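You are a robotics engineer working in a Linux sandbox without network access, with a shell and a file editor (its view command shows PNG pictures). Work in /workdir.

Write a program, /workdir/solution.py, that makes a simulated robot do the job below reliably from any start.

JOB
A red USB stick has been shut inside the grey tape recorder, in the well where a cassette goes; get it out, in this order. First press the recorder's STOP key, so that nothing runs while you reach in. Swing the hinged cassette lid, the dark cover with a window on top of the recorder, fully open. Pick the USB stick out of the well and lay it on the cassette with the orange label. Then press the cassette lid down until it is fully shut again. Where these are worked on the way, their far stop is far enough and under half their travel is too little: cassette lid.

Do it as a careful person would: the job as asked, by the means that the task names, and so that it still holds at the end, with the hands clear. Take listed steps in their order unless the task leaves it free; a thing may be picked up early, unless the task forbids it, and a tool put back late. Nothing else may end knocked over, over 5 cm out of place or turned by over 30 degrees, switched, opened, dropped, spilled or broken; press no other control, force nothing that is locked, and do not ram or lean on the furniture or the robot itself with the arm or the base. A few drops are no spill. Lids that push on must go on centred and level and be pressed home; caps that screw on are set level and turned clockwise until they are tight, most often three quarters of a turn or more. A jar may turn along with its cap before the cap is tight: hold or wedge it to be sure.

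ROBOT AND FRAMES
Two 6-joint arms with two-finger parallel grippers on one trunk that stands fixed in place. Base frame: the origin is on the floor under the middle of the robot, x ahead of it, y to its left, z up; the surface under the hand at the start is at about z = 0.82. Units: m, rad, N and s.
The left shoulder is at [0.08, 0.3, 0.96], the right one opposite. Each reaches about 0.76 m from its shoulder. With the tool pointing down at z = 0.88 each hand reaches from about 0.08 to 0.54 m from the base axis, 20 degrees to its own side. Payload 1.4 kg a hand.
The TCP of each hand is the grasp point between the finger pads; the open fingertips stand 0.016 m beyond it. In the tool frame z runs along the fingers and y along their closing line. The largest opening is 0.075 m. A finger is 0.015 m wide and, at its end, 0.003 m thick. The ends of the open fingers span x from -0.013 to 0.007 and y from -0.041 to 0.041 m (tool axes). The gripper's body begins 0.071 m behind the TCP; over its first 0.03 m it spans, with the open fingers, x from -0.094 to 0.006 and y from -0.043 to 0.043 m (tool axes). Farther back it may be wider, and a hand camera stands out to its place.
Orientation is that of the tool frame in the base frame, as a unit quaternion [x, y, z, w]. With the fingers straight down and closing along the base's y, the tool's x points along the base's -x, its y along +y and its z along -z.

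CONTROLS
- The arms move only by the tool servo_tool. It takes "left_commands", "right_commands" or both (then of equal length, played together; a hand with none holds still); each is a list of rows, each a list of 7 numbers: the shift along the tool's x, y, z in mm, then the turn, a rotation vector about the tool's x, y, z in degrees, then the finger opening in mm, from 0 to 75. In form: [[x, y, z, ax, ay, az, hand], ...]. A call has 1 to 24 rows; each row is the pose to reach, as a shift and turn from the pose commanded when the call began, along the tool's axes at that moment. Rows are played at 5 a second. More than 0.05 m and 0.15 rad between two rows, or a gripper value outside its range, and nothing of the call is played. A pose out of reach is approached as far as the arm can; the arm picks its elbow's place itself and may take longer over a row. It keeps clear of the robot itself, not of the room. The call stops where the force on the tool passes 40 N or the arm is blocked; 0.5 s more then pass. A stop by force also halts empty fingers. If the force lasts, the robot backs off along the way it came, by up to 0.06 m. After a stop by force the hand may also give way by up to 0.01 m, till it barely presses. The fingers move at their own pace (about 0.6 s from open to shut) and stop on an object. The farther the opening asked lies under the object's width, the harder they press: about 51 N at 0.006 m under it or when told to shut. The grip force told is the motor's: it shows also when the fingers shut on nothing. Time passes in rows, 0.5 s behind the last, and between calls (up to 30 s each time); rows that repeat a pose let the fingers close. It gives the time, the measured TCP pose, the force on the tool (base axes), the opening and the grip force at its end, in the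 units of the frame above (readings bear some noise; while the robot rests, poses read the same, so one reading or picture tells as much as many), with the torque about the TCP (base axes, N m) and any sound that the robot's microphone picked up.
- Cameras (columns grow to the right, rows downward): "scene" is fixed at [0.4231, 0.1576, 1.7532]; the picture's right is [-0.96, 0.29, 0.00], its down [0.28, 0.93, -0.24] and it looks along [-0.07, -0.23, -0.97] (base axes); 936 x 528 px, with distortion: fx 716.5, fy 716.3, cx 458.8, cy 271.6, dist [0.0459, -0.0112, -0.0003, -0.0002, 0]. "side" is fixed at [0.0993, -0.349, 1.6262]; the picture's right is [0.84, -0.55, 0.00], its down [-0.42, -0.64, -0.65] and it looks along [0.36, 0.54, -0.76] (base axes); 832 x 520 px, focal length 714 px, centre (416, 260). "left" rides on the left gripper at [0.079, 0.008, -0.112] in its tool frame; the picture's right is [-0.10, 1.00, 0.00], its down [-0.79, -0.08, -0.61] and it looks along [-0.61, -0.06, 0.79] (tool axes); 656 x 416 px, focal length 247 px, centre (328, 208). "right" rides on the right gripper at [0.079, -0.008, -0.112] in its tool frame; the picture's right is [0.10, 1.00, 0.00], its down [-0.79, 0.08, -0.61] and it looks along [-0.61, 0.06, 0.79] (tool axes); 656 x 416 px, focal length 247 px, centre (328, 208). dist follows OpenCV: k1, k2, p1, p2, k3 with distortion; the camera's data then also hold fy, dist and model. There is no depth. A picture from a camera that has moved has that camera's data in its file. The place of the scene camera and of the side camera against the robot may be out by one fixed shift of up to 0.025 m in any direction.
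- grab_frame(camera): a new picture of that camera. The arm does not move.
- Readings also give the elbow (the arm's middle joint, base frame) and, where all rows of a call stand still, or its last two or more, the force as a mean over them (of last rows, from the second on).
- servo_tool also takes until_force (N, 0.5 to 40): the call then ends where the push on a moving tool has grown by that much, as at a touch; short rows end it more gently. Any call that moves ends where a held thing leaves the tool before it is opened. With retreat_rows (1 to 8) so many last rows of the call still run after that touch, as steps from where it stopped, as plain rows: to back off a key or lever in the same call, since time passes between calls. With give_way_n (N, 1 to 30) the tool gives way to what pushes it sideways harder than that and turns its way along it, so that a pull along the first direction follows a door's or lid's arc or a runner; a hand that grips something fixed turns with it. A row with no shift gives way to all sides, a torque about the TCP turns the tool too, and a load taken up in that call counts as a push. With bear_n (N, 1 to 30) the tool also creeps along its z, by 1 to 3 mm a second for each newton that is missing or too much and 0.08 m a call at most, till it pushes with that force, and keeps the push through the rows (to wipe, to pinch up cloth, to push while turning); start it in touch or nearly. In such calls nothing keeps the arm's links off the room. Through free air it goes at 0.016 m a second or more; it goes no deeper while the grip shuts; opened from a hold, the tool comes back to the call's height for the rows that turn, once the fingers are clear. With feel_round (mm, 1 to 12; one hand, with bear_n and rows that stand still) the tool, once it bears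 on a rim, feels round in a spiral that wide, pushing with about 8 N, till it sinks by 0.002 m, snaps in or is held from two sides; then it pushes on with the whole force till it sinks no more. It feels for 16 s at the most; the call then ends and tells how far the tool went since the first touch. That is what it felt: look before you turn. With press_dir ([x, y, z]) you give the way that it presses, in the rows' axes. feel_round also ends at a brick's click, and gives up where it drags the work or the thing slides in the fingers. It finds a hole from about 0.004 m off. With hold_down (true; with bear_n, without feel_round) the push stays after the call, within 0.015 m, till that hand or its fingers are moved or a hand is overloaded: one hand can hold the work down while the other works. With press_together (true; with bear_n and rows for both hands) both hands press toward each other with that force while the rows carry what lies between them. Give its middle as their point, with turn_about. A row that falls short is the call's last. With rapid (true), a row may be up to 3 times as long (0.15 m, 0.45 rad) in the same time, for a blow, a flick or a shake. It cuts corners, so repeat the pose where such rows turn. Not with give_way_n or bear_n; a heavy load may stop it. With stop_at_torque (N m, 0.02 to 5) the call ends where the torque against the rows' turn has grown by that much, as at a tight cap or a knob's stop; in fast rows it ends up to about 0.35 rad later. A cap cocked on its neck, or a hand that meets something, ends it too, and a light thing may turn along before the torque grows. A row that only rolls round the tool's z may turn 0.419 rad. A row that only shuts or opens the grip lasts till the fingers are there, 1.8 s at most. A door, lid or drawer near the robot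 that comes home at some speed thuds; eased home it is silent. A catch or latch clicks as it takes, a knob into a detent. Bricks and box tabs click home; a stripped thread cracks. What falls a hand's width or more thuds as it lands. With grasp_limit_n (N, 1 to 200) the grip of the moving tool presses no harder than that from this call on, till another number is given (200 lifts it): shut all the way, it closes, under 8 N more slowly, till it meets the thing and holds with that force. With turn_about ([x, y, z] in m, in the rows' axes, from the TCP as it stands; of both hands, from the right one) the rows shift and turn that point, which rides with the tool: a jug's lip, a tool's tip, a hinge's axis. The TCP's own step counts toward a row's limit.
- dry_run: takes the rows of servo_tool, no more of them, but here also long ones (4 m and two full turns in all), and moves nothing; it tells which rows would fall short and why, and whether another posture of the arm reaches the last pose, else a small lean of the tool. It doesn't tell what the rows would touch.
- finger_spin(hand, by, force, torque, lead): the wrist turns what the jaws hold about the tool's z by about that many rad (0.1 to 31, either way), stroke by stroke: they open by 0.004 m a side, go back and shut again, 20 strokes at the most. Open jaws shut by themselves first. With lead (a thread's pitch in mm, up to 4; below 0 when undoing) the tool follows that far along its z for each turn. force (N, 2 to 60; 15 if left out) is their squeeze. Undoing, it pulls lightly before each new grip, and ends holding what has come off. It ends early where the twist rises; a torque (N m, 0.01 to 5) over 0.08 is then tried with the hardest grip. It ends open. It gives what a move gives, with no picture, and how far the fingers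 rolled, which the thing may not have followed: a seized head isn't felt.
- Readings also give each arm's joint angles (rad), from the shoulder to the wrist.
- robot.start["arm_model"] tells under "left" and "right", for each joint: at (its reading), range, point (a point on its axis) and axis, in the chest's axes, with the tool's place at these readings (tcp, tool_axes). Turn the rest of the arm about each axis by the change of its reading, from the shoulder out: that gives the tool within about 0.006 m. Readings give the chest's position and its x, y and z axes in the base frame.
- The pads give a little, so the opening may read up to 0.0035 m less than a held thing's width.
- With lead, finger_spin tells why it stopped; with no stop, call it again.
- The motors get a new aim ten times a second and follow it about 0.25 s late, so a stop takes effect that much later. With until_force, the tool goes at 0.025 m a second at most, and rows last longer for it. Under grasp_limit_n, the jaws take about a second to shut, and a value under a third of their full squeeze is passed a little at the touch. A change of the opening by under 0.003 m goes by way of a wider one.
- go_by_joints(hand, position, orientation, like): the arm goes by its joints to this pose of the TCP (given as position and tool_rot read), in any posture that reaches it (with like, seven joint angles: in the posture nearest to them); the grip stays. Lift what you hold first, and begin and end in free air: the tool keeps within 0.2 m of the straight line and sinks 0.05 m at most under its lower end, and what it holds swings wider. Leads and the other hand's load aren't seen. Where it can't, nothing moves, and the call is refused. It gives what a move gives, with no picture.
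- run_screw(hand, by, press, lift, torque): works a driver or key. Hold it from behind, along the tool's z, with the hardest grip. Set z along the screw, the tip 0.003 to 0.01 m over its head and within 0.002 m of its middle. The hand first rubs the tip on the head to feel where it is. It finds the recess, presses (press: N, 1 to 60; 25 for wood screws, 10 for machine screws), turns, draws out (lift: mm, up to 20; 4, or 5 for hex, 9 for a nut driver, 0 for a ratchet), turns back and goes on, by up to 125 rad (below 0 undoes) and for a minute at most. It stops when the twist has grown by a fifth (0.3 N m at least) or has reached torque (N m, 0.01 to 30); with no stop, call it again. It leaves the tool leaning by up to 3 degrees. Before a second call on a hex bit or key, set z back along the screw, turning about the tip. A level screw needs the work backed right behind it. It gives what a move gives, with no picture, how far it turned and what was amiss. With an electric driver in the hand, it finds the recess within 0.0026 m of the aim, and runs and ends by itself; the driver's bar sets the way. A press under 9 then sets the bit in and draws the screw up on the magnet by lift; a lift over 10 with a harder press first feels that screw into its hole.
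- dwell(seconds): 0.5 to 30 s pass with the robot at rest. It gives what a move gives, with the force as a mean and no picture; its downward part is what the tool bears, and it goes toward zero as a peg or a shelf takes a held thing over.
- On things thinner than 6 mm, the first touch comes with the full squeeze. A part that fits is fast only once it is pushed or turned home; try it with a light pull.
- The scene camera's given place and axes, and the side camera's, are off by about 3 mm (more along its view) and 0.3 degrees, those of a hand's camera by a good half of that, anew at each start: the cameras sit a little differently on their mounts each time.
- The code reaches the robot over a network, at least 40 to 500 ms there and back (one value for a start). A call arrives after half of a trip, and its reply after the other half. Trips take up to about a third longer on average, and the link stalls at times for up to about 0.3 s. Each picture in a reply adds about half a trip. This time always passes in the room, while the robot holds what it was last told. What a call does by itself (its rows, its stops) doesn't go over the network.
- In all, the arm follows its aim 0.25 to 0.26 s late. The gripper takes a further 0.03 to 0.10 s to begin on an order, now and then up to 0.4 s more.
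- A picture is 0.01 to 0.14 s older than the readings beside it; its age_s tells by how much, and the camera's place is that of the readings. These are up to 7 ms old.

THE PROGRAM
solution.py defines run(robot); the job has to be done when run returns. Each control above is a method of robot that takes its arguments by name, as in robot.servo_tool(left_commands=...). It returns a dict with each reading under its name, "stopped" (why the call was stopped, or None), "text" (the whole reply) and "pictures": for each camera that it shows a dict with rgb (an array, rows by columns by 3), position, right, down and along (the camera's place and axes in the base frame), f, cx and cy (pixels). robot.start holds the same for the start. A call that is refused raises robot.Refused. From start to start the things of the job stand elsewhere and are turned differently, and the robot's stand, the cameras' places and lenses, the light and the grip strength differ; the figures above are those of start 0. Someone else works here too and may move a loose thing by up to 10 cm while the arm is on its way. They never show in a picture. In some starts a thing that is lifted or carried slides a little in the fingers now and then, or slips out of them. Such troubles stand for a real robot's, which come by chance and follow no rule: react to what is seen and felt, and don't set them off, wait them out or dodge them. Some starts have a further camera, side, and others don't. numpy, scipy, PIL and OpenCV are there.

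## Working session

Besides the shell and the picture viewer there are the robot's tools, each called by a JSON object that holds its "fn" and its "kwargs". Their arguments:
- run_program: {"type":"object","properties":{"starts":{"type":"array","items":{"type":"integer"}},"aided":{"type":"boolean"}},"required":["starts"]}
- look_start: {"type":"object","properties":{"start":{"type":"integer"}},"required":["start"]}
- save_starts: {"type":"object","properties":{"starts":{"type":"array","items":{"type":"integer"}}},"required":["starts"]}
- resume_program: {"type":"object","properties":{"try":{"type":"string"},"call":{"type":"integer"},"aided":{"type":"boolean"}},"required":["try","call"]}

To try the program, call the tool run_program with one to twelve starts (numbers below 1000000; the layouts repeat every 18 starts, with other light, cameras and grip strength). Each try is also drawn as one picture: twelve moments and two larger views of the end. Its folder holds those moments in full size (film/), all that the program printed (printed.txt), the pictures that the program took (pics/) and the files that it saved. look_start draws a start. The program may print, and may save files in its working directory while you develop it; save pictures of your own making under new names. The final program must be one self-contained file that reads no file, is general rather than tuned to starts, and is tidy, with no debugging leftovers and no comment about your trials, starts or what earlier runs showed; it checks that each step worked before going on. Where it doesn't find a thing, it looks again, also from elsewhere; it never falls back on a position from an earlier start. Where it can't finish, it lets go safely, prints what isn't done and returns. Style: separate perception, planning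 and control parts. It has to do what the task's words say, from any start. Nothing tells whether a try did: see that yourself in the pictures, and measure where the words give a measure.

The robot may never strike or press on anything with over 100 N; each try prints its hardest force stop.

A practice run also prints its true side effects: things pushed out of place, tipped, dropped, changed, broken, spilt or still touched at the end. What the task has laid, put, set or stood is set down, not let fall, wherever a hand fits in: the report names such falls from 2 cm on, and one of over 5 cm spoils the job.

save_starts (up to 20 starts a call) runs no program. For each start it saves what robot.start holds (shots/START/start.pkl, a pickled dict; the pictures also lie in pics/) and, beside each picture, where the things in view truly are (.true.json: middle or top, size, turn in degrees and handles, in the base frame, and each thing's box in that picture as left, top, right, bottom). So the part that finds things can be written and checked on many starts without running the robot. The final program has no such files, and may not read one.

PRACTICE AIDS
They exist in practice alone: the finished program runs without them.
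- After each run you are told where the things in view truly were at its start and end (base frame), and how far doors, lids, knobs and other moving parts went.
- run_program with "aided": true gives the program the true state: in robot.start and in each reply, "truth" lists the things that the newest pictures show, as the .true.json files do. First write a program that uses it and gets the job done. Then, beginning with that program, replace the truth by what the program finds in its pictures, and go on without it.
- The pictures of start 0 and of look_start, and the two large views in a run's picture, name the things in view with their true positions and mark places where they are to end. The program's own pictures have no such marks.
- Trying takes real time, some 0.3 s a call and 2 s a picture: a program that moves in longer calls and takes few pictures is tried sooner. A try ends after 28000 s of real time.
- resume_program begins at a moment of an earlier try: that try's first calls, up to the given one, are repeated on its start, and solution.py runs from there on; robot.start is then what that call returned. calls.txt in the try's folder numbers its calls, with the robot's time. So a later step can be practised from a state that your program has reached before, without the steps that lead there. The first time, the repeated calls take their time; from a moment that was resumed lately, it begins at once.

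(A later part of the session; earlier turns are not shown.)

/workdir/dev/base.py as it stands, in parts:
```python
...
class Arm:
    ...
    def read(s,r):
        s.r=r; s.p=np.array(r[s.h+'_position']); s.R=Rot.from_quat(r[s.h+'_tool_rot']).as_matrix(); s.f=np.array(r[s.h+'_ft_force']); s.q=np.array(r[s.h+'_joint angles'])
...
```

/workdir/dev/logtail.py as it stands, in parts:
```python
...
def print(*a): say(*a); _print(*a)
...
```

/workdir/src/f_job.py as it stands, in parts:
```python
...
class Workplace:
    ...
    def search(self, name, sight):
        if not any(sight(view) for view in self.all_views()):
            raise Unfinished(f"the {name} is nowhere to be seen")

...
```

{"fn": "run_program", "kwargs": {"starts": [53,40,44,37,43,49,70,71], "aided": true}}

```text
start 53: the program ran to its end; ended at 178 s after 152 calls; force stops 0; side effects: none; picture: runs/009_start53/film.png
truly, at the start (base frame, m): tape stop key middle [0.443, 0.113, 0.868], slid to -0.0 (shut 0.0, open 0.002); cassette lid middle [0.541, 0.13, 0.873], turned to -0.0 degrees (shut 0.0, open 105.0); usb stick middle [0.541, 0.135, 0.862], turned -89.0 degrees; orange cassette middle [0.48, -0.206, 0.825], turned 54.0 degrees; tape play key middle [0.443, 0.181, 0.868], slid to -0.0 (shut 0.0, open 0.002); tape rewind key middle [0.443, 0.147, 0.868], slid to -0.0 (shut 0.0, open 0.002); crumpled lyric sheet middle [0.59, 0.305, 0.841], turned -90.0 degrees; green-tipped rechargeable cell middle [0.604, -0.292, 0.827], turned -82.0 degrees; green-tipped rechargeable cell middle [0.613, -0.332, 0.827], turned -102.0 degrees; tape record key middle [0.443, 0.079, 0.868], slid to -0.0 (shut 0.0, open 0.002); tape recorder middle [0.55, 0.13, 0.849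], turned -90.0 degrees; headphone plug middle [0.6, -0.418, 0.826], turned -90.0 degrees; tape volume knob middle [0.482, 0.078, 0.871], turned to 135.0 degrees (shut 0.0, open 270.0); guitar pick middle [0.678, -0.366, 0.821], turned -60.0 degrees; tempo knob middle [0.714, -0.266, 0.853], turned to 68.0 degrees (shut 0.0, open 270.0); metronome start key middle [0.71, -0.229, 0.847], slid to -0.0 (shut 0.0, open 0.002)
truly, at the end (base frame, m): tape stop key middle [0.443, 0.113, 0.868], slid to -0.0 (shut 0.0, open 0.002); cassette lid middle [0.541, 0.13, 0.873], turned to -0.0 degrees (shut 0.0, open 105.0); usb stick middle [0.483, -0.204, 0.835], turned 56.0 degrees; orange cassette middle [0.48, -0.206, 0.825], turned 54.0 degrees; tape play key middle [0.443, 0.181, 0.868], slid to -0.0 (shut 0.0, open 0.002); tape rewind key middle [0.443, 0.147, 0.868], slid to -0.0 (shut 0.0, open 0.002); tape record key middle [0.443, 0.079, 0.868], slid to -0.0 (shut 0.0, open 0.002); tape volume knob middle [0.482, 0.078, 0.871], turned to 135.0 degrees (shut 0.0, open 270.0); crumpled lyric sheet middle [0.59, 0.305, 0.841], turned -90.0 degrees; headphone plug middle [0.6, -0.418, 0.826], turned -90.0 degrees; tape recorder middle [0.55, 0.13, 0.849], turned -90.0 degrees; green-tipped rechargeable cell middle [0.613, -0.332, 0.827], turned -102.0 degrees; green-tipped rechargeable cell middle [0.604, -0.292, 0.827], turned -82.0 degrees; headphone cord middle [0.646, -0.523, 0.823]; guitar pick middle [0.678, -0.366, 0.821], turned -60.0 degrees; tempo knob middle [0.714, -0.266, 0.853], turned to 68.0 degrees (shut 0.0, open 270.0)
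truly, parts that move: tape stop key slides from 0 (shut) to 2 (open) mm: -0 at the start, -0 to 2 on the way, -0 at the end; cassette lid turns from 0 (shut) to 105 (open) degrees: -0 at the start, -0 to 105 on the way, -0 at the end; tape play key slides from 0 (shut) to 2 (open) mm: -0 at the start, -0 to -0 on the way, -0 at the end; tape rewind key slides from 0 (shut) to 2 (open) mm: -0 at the start, -0 to -0 on the way, -0 at the end; tape record key slides from 0 (shut) to 2 (open) mm: -0 at the start, -0 to -0 on the way, -0 at the end; tape volume knob turns from 0 (shut) to 270 (open) degrees: 135 at the start, 135 to 135 on the way, 135 at the end; tempo knob turns from 0 (shut) to 270 (open) degrees: 68 at the start, 68 to 68 on the way, 68 at the end; metronome start key slides from 0 (shut) to 2 (open) mm: -0 at the start, -0 to -0 on the way, -0 at the end
Done: find the things
Done: press STOP
Done: open the lid
Done: lay the stick on the cassette
Done: shut the lid
Done: see that the stick is still in place

start 40: the program ran to its end; ended at 147 s after 109 calls; force stops 0; side effects: none; picture: runs/009_start40/film.png
truly, at the start (base frame, m): tape stop key middle [0.443, 0.063, 0.868], slid to -0.0 (shut 0.0, open 0.002); cassette lid middle [0.541, 0.08, 0.873], turned to -0.0 degrees (shut 0.0, open 105.0); usb stick middle [0.541, 0.085, 0.862], turned -89.0 degrees; orange cassette middle [0.504, -0.092, 0.825], turned 161.0 degrees; tape play key middle [0.443, 0.131, 0.868], slid to -0.0 (shut 0.0, open 0.002); crumpled lyric sheet middle [0.59, 0.255, 0.841], turned -90.0 degrees; tape rewind key middle [0.443, 0.097, 0.868], slid to -0.0 (shut 0.0, open 0.002); green-tipped rechargeable cell middle [0.604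, -0.342, 0.827], turned -82.0 degrees; headphone plug middle [0.6, -0.468, 0.826], turned -90.0 degrees; tape recorder middle [0.55, 0.08, 0.849], turned -90.0 degrees; tape record key middle [0.443, 0.029, 0.868], slid to -0.0 (shut 0.0, open 0.002); tape volume knob middle [0.482, 0.028, 0.871], turned to 135.0 degrees (shut 0.0, open 270.0); yellow lead plug middle [0.618, -0.12, 0.826], turned -90.0 degrees; guitar pick middle [0.678, -0.416, 0.821], turned -60.0 degrees; metronome start key middle [0.71, -0.279, 0.847], slid to -0.0 (shut 0.0, open 0.002); tempo knob middle [0.714, -0.316, 0.853], turned to 68.0 degrees (shut 0.0, open 270.0)
truly, at the end (base frame, m): tape stop key middle [0.443, 0.063, 0.868], slid to -0.0 (shut 0.0, open 0.002); cassette lid middle [0.541, 0.08, 0.873], turned to -0.0 degrees (shut 0.0, open 105.0); usb stick middle [0.506, -0.093, 0.835], turned -27.0 degrees; orange cassette middle [0.505, -0.093, 0.825], turned 161.0 degrees; tape play key middle [0.443, 0.131, 0.868], slid to -0.0 (shut 0.0, open 0.002); tape rewind key middle [0.443, 0.097, 0.868], slid to -0.0 (shut 0.0, open 0.002); crumpled lyric sheet middle [0.59, 0.255, 0.841], turned -90.0 degrees; headphone plug middle [0.6, -0.468, 0.826], turned -90.0 degrees; tape record key middle [0.443, 0.029, 0.868], slid to -0.0 (shut 0.0, open 0.002); green-tipped rechargeable cell middle [0.604, -0.342, 0.827], turned -82.0 degrees; green-tipped rechargeable cell middle [0.613, -0.382, 0.827], turned -102.0 degrees; tape volume knob middle [0.482, 0.028, 0.871], turned to 135.0 degrees (shut 0.0, open 270.0); tape recorder middle [0.55, 0.08, 0.849], turned -90.0 degrees; guitar pick middle [0.678, -0.416, 0.821], turned -60.0 degrees; headphone cord middle [0.646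, -0.573, 0.823]; tempo knob middle [0.714, -0.316, 0.853], turned to 68.0 degrees (shut 0.0, open 270.0)
truly, parts that move: tape stop key slides from 0 (shut) to 2 (open) mm: -0 at the start, -0 to 2 on the way, -0 at the end; cassette lid turns from 0 (shut) to 105 (open) degrees: -0 at the start, -0 to 105 on the way, -0 at the end; tape play key slides from 0 (shut) to 2 (open) mm: -0 at the start, -0 to -0 on the way, -0 at the end; tape rewind key slides from 0 (shut) to 2 (open) mm: -0 at the start, -0 to -0 on the way, -0 at the end; tape record key slides from 0 (shut) to 2 (open) mm: -0 at the start, -0 to -0 on the way, -0 at the end; tape volume knob turns from 0 (shut) to 270 (open) degrees: 135 at the start, 135 to 135 on the way, 135 at the end; metronome start key slides from 0 (shut) to 2 (open) mm: -0 at the start, -0 to -0 on the way, -0 at the end; tempo knob turns from 0 (shut) to 270 (open) degrees: 68 at the start, 68 to 68 on the way, 68 at the end
Done: find the things
Done: press STOP
Done: open the lid
Done: lay the stick on the cassette
Done: shut the lid
Done: see that the stick is still in place

start 44: the program ran to its end; ended at 145 s after 111 calls; force stops 0; side effects: none; picture: runs/009_start44/film.png
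truly, at the start (base frame, m): tape stop key middle [0.443, 0.113, 0.868], slid to -0.0 (shut 0.0, open 0.002); cassette lid middle [0.541, 0.13, 0.873], turned to -0.0 degrees (shut 0.0, open 105.0); usb stick middle [0.541, 0.135, 0.862], turned -89.0 degrees; orange cassette middle [0.438, -0.103, 0.825], turned 116.0 degrees; tape play key middle [0.443, 0.181, 0.868], slid to -0.0 (shut 0.0, open 0.002); tape rewind key middle [0.443, 0.147, 0.868], slid to -0.0 (shut 0.0, open 0.002); crumpled lyric sheet middle [0.59, 0.305, 0.841], turned -90.0 degrees; green-tipped rechargeable cell middle [0.604, -0.292, 0.827], turned -82.0 degrees; green-tipped rechargeable cell middle [0.613, -0.332, 0.827], turned -102.0 degrees; tape record key middle [0.443, 0.079, 0.868], slid to -0.0 (shut 0.0, open 0.002); tape recorder middle [0.55, 0.13, 0.849], turned -90.0 degrees; tape volume knob middle [0.482, 0.078, 0.871], turned to 135.0 degrees (shut 0.0, open 270.0); guitar pick middle [0.678, -0.366, 0.821], turned -60.0 degrees; tempo knob middle [0.714, -0.266, 0.853], turned to 68.0 degrees (shut 0.0, open 270.0); metronome start key middle [0.71, -0.229, 0.847], slid to -0.0 (shut 0.0, open 0.002); yellow lead plug middle [0.618, -0.07, 0.826], turned -90.0 degrees
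truly, at the end (base frame, m): tape stop key middle [0.444, 0.113, 0.868], slid to -0.0 (shut 0.0, open 0.002); cassette lid middle [0.542, 0.13, 0.873], turned to -0.0 degrees (shut 0.0, open 105.0); usb stick middle [0.441, -0.105, 0.835], turned -60.0 degrees; orange cassette middle [0.438, -0.103, 0.825], turned 116.0 degrees; tape play key middle [0.444, 0.181, 0.868], slid to -0.0 (shut 0.0, open 0.002); tape rewind key middle [0.444, 0.147, 0.868], slid to -0.0 (shut 0.0, open 0.002); tape record key middle [0.444, 0.079, 0.868], slid to -0.0 (shut 0.0, open 0.002); tape volume knob middle [0.483, 0.078, 0.871], turned to 135.0 degrees (shut 0.0, open 270.0); crumpled lyric sheet middle [0.59, 0.305, 0.841], turned -90.0 degrees; tape recorder middle [0.551, 0.13, 0.849], turned -90.0 degrees; headphone plug middle [0.6, -0.418, 0.826], turned -90.0 degrees; green-tipped rechargeable cell middle [0.613, -0.332, 0.827], turned -102.0 degrees; green-tipped rechargeable cell middle [0.604, -0.292, 0.827], turned -82.0 degrees; headphone cord middle [0.646, -0.523, 0.823]; guitar pick middle [0.678, -0.366, 0.821], turned -60.0 degrees; tempo knob middle [0.714, -0.266, 0.853], turned to 68.0 degrees (shut 0.0, open 270.0)
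truly, parts that move: tape stop key slides from 0 (shut) to 2 (open) mm: -0 at the start, -0 to 2 on the way, -0 at the end; cassette lid turns from 0 (shut) to 105 (open) degrees: -0 at the start, -0 to 105 on the way, -0 at the end; tape play key slides from 0 (shut) to 2 (open) mm: -0 at the start, -0 to -0 on the way, -0 at the end; tape rewind key slides from 0 (shut) to 2 (open) mm: -0 at the start, -0 to -0 on the way, -0 at the end; tape record key slides from 0 (shut) to 2 (open) mm: -0 at the start, -0 to -0 on the way, -0 at the end; tape volume knob turns from 0 (shut) to 270 (open) degrees: 135 at the start, 135 to 135 on the way, 135 at the end; tempo knob turns from 0 (shut) to 270 (open) degrees: 68 at the start, 68 to 68 on the way, 68 at the end; metronome start key slides from 0 (shut) to 2 (open) mm: -0 at the start, -0 to -0 on the way, -0 at the end
Done: find the things
Done: press STOP
Done: open the lid
Done: lay the stick on the cassette
Done: shut the lid
Done: see that the stick is still in place

start 37: the program ran to its end; ended at 128 s after 111 calls; force stops 0; side effects: none; picture: runs/009_start37/film.png
truly, at the start (base frame, m): tape stop key middle [0.393, 0.063, 0.868], slid to -0.0 (shut 0.0, open 0.002); cassette lid middle [0.491, 0.08, 0.873], turned to -0.0 degrees (shut 0.0, open 105.0); usb stick middle [0.491, 0.085, 0.862], turned -89.0 degrees; orange cassette middle [0.3, -0.158, 0.825], turned -112.0 degrees; crumpled lyric sheet middle [0.54, 0.255, 0.841], turned -90.0 degrees; tape play key middle [0.393, 0.131, 0.868], slid to -0.0 (shut 0.0, open 0.002); green-tipped rechargeable cell middle [0.554, -0.342, 0.827], turned -82.0 degrees; green-tipped rechargeable cell middle [0.563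, -0.382, 0.827], turned -102.0 degrees; tape rewind key middle [0.393, 0.097, 0.868], slid to -0.0 (shut 0.0, open 0.002); headphone plug middle [0.55, -0.468, 0.826], turned -90.0 degrees; tape recorder middle [0.5, 0.08, 0.849], turned -90.0 degrees; yellow lead plug middle [0.568, -0.12, 0.826], turned -90.0 degrees; metronome start key middle [0.66, -0.279, 0.847], slid to -0.0 (shut 0.0, open 0.002); guitar pick middle [0.628, -0.416, 0.821], turned -60.0 degrees; tempo knob middle [0.664, -0.316, 0.853], turned to 68.0 degrees (shut 0.0, open 270.0); tape record key middle [0.393, 0.029, 0.868], slid to -0.0 (shut 0.0, open 0.002)
truly, at the end (base frame, m): tape stop key middle [0.393, 0.063, 0.868], slid to -0.0 (shut 0.0, open 0.002); cassette lid middle [0.491, 0.08, 0.873], turned to -0.0 degrees (shut 0.0, open 105.0); usb stick middle [0.299, -0.156, 0.835], turned -108.0 degrees; orange cassette middle [0.299, -0.158, 0.825], turned -112.0 degrees; tape play key middle [0.393, 0.131, 0.868], slid to -0.0 (shut 0.0, open 0.002); tape rewind key middle [0.393, 0.097, 0.868], slid to -0.0 (shut 0.0, open 0.002); crumpled lyric sheet middle [0.54, 0.255, 0.841], turned -90.0 degrees; headphone plug middle [0.55, -0.468, 0.826], turned -90.0 degrees; green-tipped rechargeable cell middle [0.554, -0.342, 0.827], turned -82.0 degrees; green-tipped rechargeable cell middle [0.563, -0.382, 0.827], turned -102.0 degrees; tape record key middle [0.393, 0.029, 0.868], slid to -0.0 (shut 0.0, open 0.002); tape volume knob middle [0.432, 0.028, 0.871], turned to 135.0 degrees (shut 0.0, open 270.0); tape recorder middle [0.5, 0.08, 0.849], turned -90.0 degrees; guitar pick middle [0.628, -0.416, 0.821], turned -60.0 degrees; headphone cord middle [0.596, -0.573,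 0.823]; tempo knob middle [0.664, -0.316, 0.853], turned to 68.0 degrees (shut 0.0, open 270.0)
truly, parts that move: tape stop key slides from 0 (shut) to 2 (open) mm: -0 at the start, -0 to 2 on the way, -0 at the end; cassette lid turns from 0 (shut) to 105 (open) degrees: -0 at the start, -0 to 105 on the way, -0 at the end; tape play key slides from 0 (shut) to 2 (open) mm: -0 at the start, -0 to -0 on the way, -0 at the end; tape rewind key slides from 0 (shut) to 2 (open) mm: -0 at the start, -0 to -0 on the way, -0 at the end; metronome start key slides from 0 (shut) to 2 (open) mm: -0 at the start, -0 to -0 on the way, -0 at the end; tempo knob turns from 0 (shut) to 270 (open) degrees: 68 at the start, 68 to 68 on the way, 68 at the end; tape record key slides from 0 (shut) to 2 (open) mm: -0 at the start, -0 to -0 on the way, -0 at the end; tape volume knob turns from 0 (shut) to 270 (open) degrees: 135 at the start, 135 to 135 on the way, 135 at the end
Done: find the things
Done: press STOP
Done: open the lid
Done: lay the stick on the cassette
Done: shut the lid
Done: see that the stick is still in place

start 43: the program ran to its end; ended at 130 s after 104 calls; force stops 0; side effects: none; picture: runs/009_start43/film.png
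truly, at the start (base frame, m): tape stop key middle [0.393, 0.063, 0.868], slid to -0.0 (shut 0.0, open 0.002); cassette lid middle [0.491, 0.08, 0.873], turned to -0.0 degrees (shut 0.0, open 105.0); usb stick middle [0.491, 0.085, 0.862], turned -89.0 degrees; orange cassette middle [0.369, -0.08, 0.825], turned 62.0 degrees; crumpled lyric sheet middle [0.54, 0.255, 0.841], turned -90.0 degrees; tape play key middle [0.393, 0.131, 0.868], slid to -0.0 (shut 0.0, open 0.002); green-tipped rechargeable cell middle [0.554, -0.342, 0.827], turned -82.0 degrees; green-tipped rechargeable cell middle [0.563, -0.382, 0.827], turned -102.0 degrees; tape rewind key middle [0.393, 0.097, 0.868], slid to -0.0 (shut 0.0, open 0.002); headphone plug middle [0.55, -0.468, 0.826], turned -90.0 degrees; tape recorder middle [0.5, 0.08, 0.849], turned -90.0 degrees; yellow lead plug middle [0.568, -0.12, 0.826], turned -90.0 degrees; metronome start key middle [0.66, -0.279, 0.847], slid to -0.0 (shut 0.0, open 0.002); tempo knob middle [0.664, -0.316, 0.853], turned to 68.0 degrees (shut 0.0, open 270.0); tape record key middle [0.393, 0.029, 0.868], slid to -0.0 (shut 0.0, open 0.002); tape volume knob middle [0.432, 0.028, 0.871], turned to 135.0 degrees (shut 0.0, open 270.0)
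truly, at the end (base frame, m): tape stop key middle [0.393, 0.063, 0.868], slid to -0.0 (shut 0.0, open 0.002); cassette lid middle [0.491, 0.08, 0.873], turned to -0.0 degrees (shut 0.0, open 105.0); usb stick middle [0.37, -0.082, 0.835], turned -97.0 degrees; orange cassette middle [0.369, -0.08, 0.825], turned 62.0 degrees; tape play key middle [0.393, 0.131, 0.868], slid to -0.0 (shut 0.0, open 0.002); tape rewind key middle [0.393, 0.097, 0.868], slid to -0.0 (shut 0.0, open 0.002); crumpled lyric sheet middle [0.54, 0.255, 0.841], turned -90.0 degrees; headphone plug middle [0.55, -0.468, 0.826], turned -90.0 degrees; green-tipped rechargeable cell middle [0.554, -0.342, 0.827], turned -82.0 degrees; green-tipped rechargeable cell middle [0.563, -0.382, 0.827], turned -102.0 degrees; tape record key middle [0.393, 0.029, 0.868], slid to -0.0 (shut 0.0, open 0.002); tape volume knob middle [0.432, 0.028, 0.871], turned to 135.0 degrees (shut 0.0, open 270.0); tape recorder middle [0.5, 0.08, 0.849], turned -90.0 degrees; guitar pick middle [0.628, -0.416, 0.821], turned -60.0 degrees; headphone cord middle [0.596, -0.573, 0.823]; tempo knob middle [0.664, -0.316, 0.853], turned to 68.0 degrees (shut 0.0, open 270.0)
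truly, parts that move: tape stop key slides from 0 (shut) to 2 (open) mm: -0 at the start, -0 to 2 on the way, -0 at the end; cassette lid turns from 0 (shut) to 105 (open) degrees: -0 at the start, -0 to 105 on the way, -0 at the end; tape play key slides from 0 (shut) to 2 (open) mm: -0 at the start, -0 to -0 on the way, -0 at the end; tape rewind key slides from 0 (shut) to 2 (open) mm: -0 at the start, -0 to -0 on the way, -0 at the end; metronome start key slides from 0 (shut) to 2 (open) mm: -0 at the start, -0 to -0 on the way, -0 at the end; tempo knob turns from 0 (shut) to 270 (open) degrees: 68 at the start, 68 to 68 on the way, 68 at the end; tape record key slides from 0 (shut) to 2 (open) mm: -0 at the start, -0 to -0 on the way, -0 at the end; tape volume knob turns from 0 (shut) to 270 (open) degrees: 135 at the start, 135 to 135 on the way, 135 at the end
Done: find the things
Done: press STOP
Done: open the lid
Done: lay the stick on the cassette
Done: shut the lid
Done: see that the stick is still in place

start 49: the program ran to its end; ended at 135 s after 108 calls; force stops 0; side effects: none; picture: runs/009_start49/film.png
truly, at the start (base frame, m): tape stop key middle [0.393, 0.113, 0.868], slid to -0.0 (shut 0.0, open 0.002); cassette lid middle [0.491, 0.13, 0.873], turned to -0.0 degrees (shut 0.0, open 105.0); usb stick middle [0.491, 0.135, 0.862], turned -89.0 degrees; orange cassette middle [0.309, -0.085, 0.825], turned 90.0 degrees; tape play key middle [0.393, 0.181, 0.868], slid to -0.0 (shut 0.0, open 0.002); tape rewind key middle [0.393, 0.147, 0.868], slid to -0.0 (shut 0.0, open 0.002); crumpled lyric sheet middle [0.54, 0.305, 0.841], turned -90.0 degrees; green-tipped rechargeable cell middle [0.554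, -0.292, 0.827], turned -82.0 degrees; green-tipped rechargeable cell middle [0.563, -0.332, 0.827], turned -102.0 degrees; tape recorder middle [0.5, 0.13, 0.849], turned -90.0 degrees; headphone plug middle [0.55, -0.418, 0.826], turned -90.0 degrees; tape record key middle [0.393, 0.079, 0.868], slid to -0.0 (shut 0.0, open 0.002); tape volume knob middle [0.432, 0.078, 0.871], turned to 135.0 degrees (shut 0.0, open 270.0); guitar pick middle [0.628, -0.366, 0.821], turned -60.0 degrees; tempo knob middle [0.664, -0.266, 0.853], turned to 68.0 degrees (shut 0.0, open 270.0); metronome start key middle [0.66, -0.229, 0.847], slid to -0.0 (shut 0.0, open 0.002)
truly, at the end (base frame, m): tape stop key middle [0.393, 0.113, 0.868], slid to -0.0 (shut 0.0, open 0.002); cassette lid middle [0.491, 0.13, 0.873], turned to -0.0 degrees (shut 0.0, open 105.0); usb stick middle [0.309, -0.084, 0.835], turned -88.0 degrees; orange cassette middle [0.309, -0.085, 0.825], turned 90.0 degrees; tape play key middle [0.393, 0.181, 0.868], slid to -0.0 (shut 0.0, open 0.002); tape rewind key middle [0.393, 0.147, 0.868], slid to -0.0 (shut 0.0, open 0.002); tape record key middle [0.393, 0.079, 0.868], slid to -0.0 (shut 0.0, open 0.002); crumpled lyric sheet middle [0.54, 0.305, 0.841], turned -90.0 degrees; tape volume knob middle [0.432, 0.078, 0.871], turned to 135.0 degrees (shut 0.0, open 270.0); headphone plug middle [0.55, -0.418, 0.826], turned -90.0 degrees; tape recorder middle [0.5, 0.13, 0.849], turned -90.0 degrees; green-tipped rechargeable cell middle [0.563, -0.332, 0.827], turned -102.0 degrees; green-tipped rechargeable cell middle [0.554, -0.292, 0.827], turned -82.0 degrees; headphone cord middle [0.596, -0.523, 0.823]; guitar pick middle [0.628, -0.366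, 0.821], turned -60.0 degrees; tempo knob middle [0.664, -0.266, 0.853], turned to 68.0 degrees (shut 0.0, open 270.0)
truly, parts that move: tape stop key slides from 0 (shut) to 2 (open) mm: -0 at the start, -0 to 2 on the way, -0 at the end; cassette lid turns from 0 (shut) to 105 (open) degrees: -0 at the start, -0 to 105 on the way, -0 at the end; tape play key slides from 0 (shut) to 2 (open) mm: -0 at the start, -0 to -0 on the way, -0 at the end; tape rewind key slides from 0 (shut) to 2 (open) mm: -0 at the start, -0 to -0 on the way, -0 at the end; tape record key slides from 0 (shut) to 2 (open) mm: -0 at the start, -0 to -0 on the way, -0 at the end; tape volume knob turns from 0 (shut) to 270 (open) degrees: 135 at the start, 135 to 135 on the way, 135 at the end; tempo knob turns from 0 (shut) to 270 (open) degrees: 68 at the start, 68 to 68 on the way, 68 at the end; metronome start key slides from 0 (shut) to 2 (open) mm: -0 at the start, -0 to -0 on the way, -0 at the end
Done: find the things
Done: press STOP
Done: open the lid
Done: lay the stick on the cassette
Done: shut the lid
Done: see that the stick is still in place

start 70: the program ran to its end; ended at 241 s after 153 calls; force stops 0; side effects: none; picture: runs/009_start70/film.png
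truly, at the start (base frame, m): tape stop key middle [0.443, 0.163, 0.868], slid to -0.0 (shut 0.0, open 0.002); cassette lid middle [0.541, 0.18, 0.873], turned to -0.0 degrees (shut 0.0, open 105.0); usb stick middle [0.541, 0.185, 0.862], turned -89.0 degrees; orange cassette middle [0.566, -0.106, 0.825], turned -34.0 degrees; tape play key middle [0.443, 0.231, 0.868], slid to -0.0 (shut 0.0, open 0.002); tape rewind key middle [0.443, 0.197, 0.868], slid to -0.0 (shut 0.0, open 0.002); tape record key middle [0.443, 0.129, 0.868], slid to -0.0 (shut 0.0, open 0.002); tape volume knob middle [0.482, 0.128, 0.871], turned to 135.0 degrees (shut 0.0, open 270.0); tape recorder middle [0.55, 0.18, 0.849], turned -90.0 degrees; crumpled lyric sheet middle [0.59, 0.355, 0.841], turned -90.0 degrees; headphone plug middle [0.6, -0.368, 0.826], turned -90.0 degrees; green-tipped rechargeable cell middle [0.604, -0.242, 0.827], turned -82.0 degrees; green-tipped rechargeable cell middle [0.613, -0.282, 0.827], turned -102.0 degrees; guitar pick middle [0.678, -0.316, 0.821], turned -60.0 degrees; headphone cord middle [0.646, -0.473, 0.823]; red lead plug middle [0.608, 0.06, 0.826], turned -90.0 degrees
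truly, at the end (base frame, m): tape stop key middle [0.443, 0.163, 0.868], slid to -0.0 (shut 0.0, open 0.002); cassette lid middle [0.541, 0.18, 0.873], turned to -0.0 degrees (shut 0.0, open 105.0); usb stick middle [0.57, -0.108, 0.835], turned -24.0 degrees; orange cassette middle [0.566, -0.106, 0.825], turned -34.0 degrees; tape play key middle [0.443, 0.231, 0.868], slid to -0.0 (shut 0.0, open 0.002); tape rewind key middle [0.443, 0.197, 0.868], slid to -0.0 (shut 0.0, open 0.002); tape record key middle [0.443, 0.129, 0.868], slid to -0.0 (shut 0.0, open 0.002); tape volume knob middle [0.482, 0.128, 0.871], turned to 135.0 degrees (shut 0.0, open 270.0); tape recorder middle [0.55, 0.18, 0.849], turned -90.0 degrees; crumpled lyric sheet middle [0.59, 0.355, 0.841], turned -90.0 degrees; headphone plug middle [0.6, -0.368, 0.826], turned -90.0 degrees; green-tipped rechargeable cell middle [0.613, -0.282, 0.827], turned -102.0 degrees; green-tipped rechargeable cell middle [0.604, -0.242, 0.827], turned -82.0 degrees; headphone cord middle [0.646, -0.473, 0.823]; guitar pick middle [0.678, -0.316, 0.821], turned -60.0 degrees; red lead plug middle [0.608, 0.06, 0.826], turned -90.0 degrees
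truly, parts that move: tape stop key slides from 0 (shut) to 2 (open) mm: -0 at the start, -0 to 2 on the way, -0 at the end; cassette lid turns from 0 (shut) to 105 (open) degrees: -0 at the start, -0 to 105 on the way, -0 at the end; tape play key slides from 0 (shut) to 2 (open) mm: -0 at the start, -0 to -0 on the way, -0 at the end; tape rewind key slides from 0 (shut) to 2 (open) mm: -0 at the start, -0 to -0 on the way, -0 at the end; tape record key slides from 0 (shut) to 2 (open) mm: -0 at the start, -0 to -0 on the way, -0 at the end; tape volume knob turns from 0 (shut) to 270 (open) degrees: 135 at the start, 135 to 135 on the way, 135 at the end; tempo knob turns from 0 (shut) to 270 (open) degrees: 68 at the start, 68 to 68 on the way, 68 at the end; metronome start key slides from 0 (shut) to 2 (open) mm: -0 at the start, -0 to -0 on the way, -0 at the end
Done: find the things
Done: press STOP
Done: open the lid
Done: lay the stick on the cassette
Done: shut the lid
Done: see that the stick is still in place

start 71: the program ran to its end; ended at 170 s after 157 calls; force stops 0; side effects: none; picture: runs/009_start71/film.png
truly, at the start (base frame, m): tape stop key middle [0.443, 0.113, 0.868], slid to -0.0 (shut 0.0, open 0.002); cassette lid middle [0.541, 0.13, 0.873], turned to -0.0 degrees (shut 0.0, open 105.0); usb stick middle [0.541, 0.135, 0.862], turned -89.0 degrees; orange cassette middle [0.48, -0.206, 0.825], turned 54.0 degrees; tape play key middle [0.443, 0.181, 0.868], slid to -0.0 (shut 0.0, open 0.002); tape rewind key middle [0.443, 0.147, 0.868], slid to -0.0 (shut 0.0, open 0.002); crumpled lyric sheet middle [0.59, 0.305, 0.841], turned -90.0 degrees; green-tipped rechargeable cell middle [0.604,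 -0.292, 0.827], turned -82.0 degrees; green-tipped rechargeable cell middle [0.613, -0.332, 0.827], turned -102.0 degrees; tape record key middle [0.443, 0.079, 0.868], slid to -0.0 (shut 0.0, open 0.002); tape recorder middle [0.55, 0.13, 0.849], turned -90.0 degrees; tape volume knob middle [0.482, 0.078, 0.871], turned to 135.0 degrees (shut 0.0, open 270.0); headphone plug middle [0.6, -0.418, 0.826], turned -90.0 degrees; guitar pick middle [0.678, -0.366, 0.821], turned -60.0 degrees; tempo knob middle [0.714, -0.266, 0.853], turned to 68.0 degrees (shut 0.0, open 270.0); metronome start key middle [0.71, -0.229, 0.847], slid to -0.0 (shut 0.0, open 0.002)
truly, at the end (base frame, m): tape stop key middle [0.443, 0.113, 0.868], slid to -0.0 (shut 0.0, open 0.002); cassette lid middle [0.541, 0.13, 0.873], turned to -0.0 degrees (shut 0.0, open 105.0); usb stick middle [0.485, -0.205, 0.835], turned 40.0 degrees; orange cassette middle [0.481, -0.205, 0.825], turned 54.0 degrees; tape play key middle [0.443, 0.181, 0.868], slid to -0.0 (shut 0.0, open 0.002); tape rewind key middle [0.443, 0.147, 0.868], slid to -0.0 (shut 0.0, open 0.002); tape record key middle [0.443, 0.079, 0.868], slid to -0.0 (shut 0.0, open 0.002); tape volume knob middle [0.482, 0.078, 0.871], turned to 135.0 degrees (shut 0.0, open 270.0); crumpled lyric sheet middle [0.59, 0.305, 0.841], turned -90.0 degrees; headphone plug middle [0.6, -0.418, 0.826], turned -90.0 degrees; tape recorder middle [0.55, 0.13, 0.849], turned -90.0 degrees; green-tipped rechargeable cell middle [0.613, -0.332, 0.827], turned -102.0 degrees; green-tipped rechargeable cell middle [0.604, -0.292, 0.827], turned -82.0 degrees; headphone cord middle [0.646, -0.523, 0.823]; guitar pick middle [0.678, -0.366,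 0.821], turned -60.0 degrees; tempo knob middle [0.714, -0.266, 0.853], turned to 68.0 degrees (shut 0.0, open 270.0)
truly, parts that move: tape stop key slides from 0 (shut) to 2 (open) mm: -0 at the start, -0 to 2 on the way, -0 at the end; cassette lid turns from 0 (shut) to 105 (open) degrees: -0 at the start, -0 to 105 on the way, -0 at the end; tape play key slides from 0 (shut) to 2 (open) mm: -0 at the start, -0 to -0 on the way, -0 at the end; tape rewind key slides from 0 (shut) to 2 (open) mm: -0 at the start, -0 to -0 on the way, -0 at the end; tape record key slides from 0 (shut) to 2 (open) mm: -0 at the start, -0 to -0 on the way, -0 at the end; tape volume knob turns from 0 (shut) to 270 (open) degrees: 135 at the start, 135 to 135 on the way, 135 at the end; tempo knob turns from 0 (shut) to 270 (open) degrees: 68 at the start, 68 to 68 on the way, 68 at the end; metronome start key slides from 0 (shut) to 2 (open) mm: -0 at the start, -0 to -0 on the way, -0 at the end
Done: find the things
Done: press STOP
Done: open the lid
Done: lay the stick on the cassette
Done: shut the lid
Done: see that the stick is still in place
```

```bash
cd /workdir && cat > dev/scan.py <<'E'
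import sys,glob,re,collections
for n in sys.argv[1:]:
  for d in sorted(glob.glob('/workdir/runs/%03d_*'%int(n))):
    L=open(d+'/log.txt').read().split('\n'); c=lambda p:sum(bool(re.search(p,l)) for l in L)
    ex=collections.Counter(re.sub(r'.*op \S+ \S+ +','',l)[:60] for l in L if l.startswith('!'))
    fz=max(abs(float(re.search(r' f \[([^\]]*)\]',l).group(1).split()[2])) for l in L if ' f [' in l)
    q=min(float(re.search(r' q \[([^,]*),',l).group(1)) for l in L if ' q [' in l)
    sh=min(float(l.split(', ')[1]) for l in L if l.startswith('find_recorder ('))
    td=[('' if 'True' in l else 'F')+l.split()[-1].strip("]')") if l.split()[-1].strip("]')") else l.split()[-2] for l in L if l.startswith('touch_down')]
    print(d.split('/')[-1],'side' if c('PIC.* side') else '-','pics',c('^PIC'),'noRec',c('find_recorder None'),'noRoute',c('plan_route None'),'noStick',c(r'find_sticks \[\]'),'minshare',sh,'lid',[l.split()[1] for l in L if l.startswith('measure_lid')],'push',c('^push_lid'),'fz',fz,'q',q,'td',' '.join(td),dict(ex))
E
python3 dev/scan.py 8 9
```

```text
008_start41 side pics 16 noRec 1 noRoute 0 noStick 0 minshare 0.7 lid ['0.0', '45.0', '105.0', '105.0', '0.0'] push 1 fz 6.1 q 0.64 td -0.6 0.3 6.2 2.8 -0.7 {"['heard: click']": 1}
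008_start52 side pics 21 noRec 1 noRoute 0 noStick 0 minshare 0.71 lid ['0.0', '45.0', '105.0', '105.0', '0.0'] push 1 fz 7.4 q 0.73 td -0.7 0.3 2.5 1.7 7.3 3.3 1.2 {"['heard: click']": 1, "['heard: thud']": 1}
009_start37 side pics 16 noRec 1 noRoute 0 noStick 0 minshare 0.68 lid ['0.0', '44.0', '105.0', '105.0', '0.0'] push 1 fz 5.3 q 1.04 td -1.8 -0.9 0.9 0.2 {"['heard: click']": 1, "['heard: thud']": 1}
009_start40 side pics 16 noRec 0 noRoute 0 noStick 0 minshare 0.61 lid ['0.0', '45.0', '105.0', '105.0', '0.0'] push 1 fz 6.1 q 0.81 td -1.2 0.7 3.8 2.7 {"['heard: click']": 1, "['heard: thud']": 1}
009_start43 side pics 17 noRec 1 noRoute 0 noStick 0 minshare 0.7 lid ['0.0', '45.5', '105.0', '104.5', '0.0'] push 1 fz 6.8 q 0.99 td -1.8 -0.2 1.5 1.4 {"['heard: click']": 1}
009_start44 side pics 19 noRec 1 noRoute 0 noStick 0 minshare 0.6 lid ['0.0', '45.0', '93.5', '104.5', '0.0'] push 1 fz 8.4 q 0.61 td -0.3 1.1 3.9 -2.6 {"['heard: click']": 1, "['heard: thud']": 1}
009_start49 side pics 16 noRec 1 noRoute 0 noStick 0 minshare 0.67 lid ['0.0', '45.0', '95.0', '105.0', '0.0'] push 1 fz 7.8 q 1.0 td -0.8 -0.2 2.8 1.3 {"['heard: click']": 1, "['heard: thud']": 1}
009_start53 side pics 21 noRec 0 noRoute 0 noStick 0 minshare 0.72 lid ['0.0', '45.5', '104.0', '105.0', '0.0'] push 1 fz 6.7 q 0.62 td -1.8 -0.8 1.8 1.7 2.7 0.4 {"['heard: click']": 1}
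009_start70 side pics 24 noRec 1 noRoute 0 noStick 1 minshare 0.56 lid ['0.0', '45.5', '105.0', '104.5', '0.0'] push 1 fz 8.3 q 0.88 td -0.9 0.7 2.6 2.1 1.8 1.4 {"['heard: click']": 1, "['heard: thud']": 1}
009_start71 side pics 23 noRec 0 noRoute 0 noStick 0 minshare 0.72 lid ['0.0', '46.0', '93.5', '105.0', '0.0'] push 1 fz 7.3 q 0.63 td -1.3 0.6 1.8 1.6 2.3 1. {"['heard: click']": 1, "['heard: thud']": 1}
```

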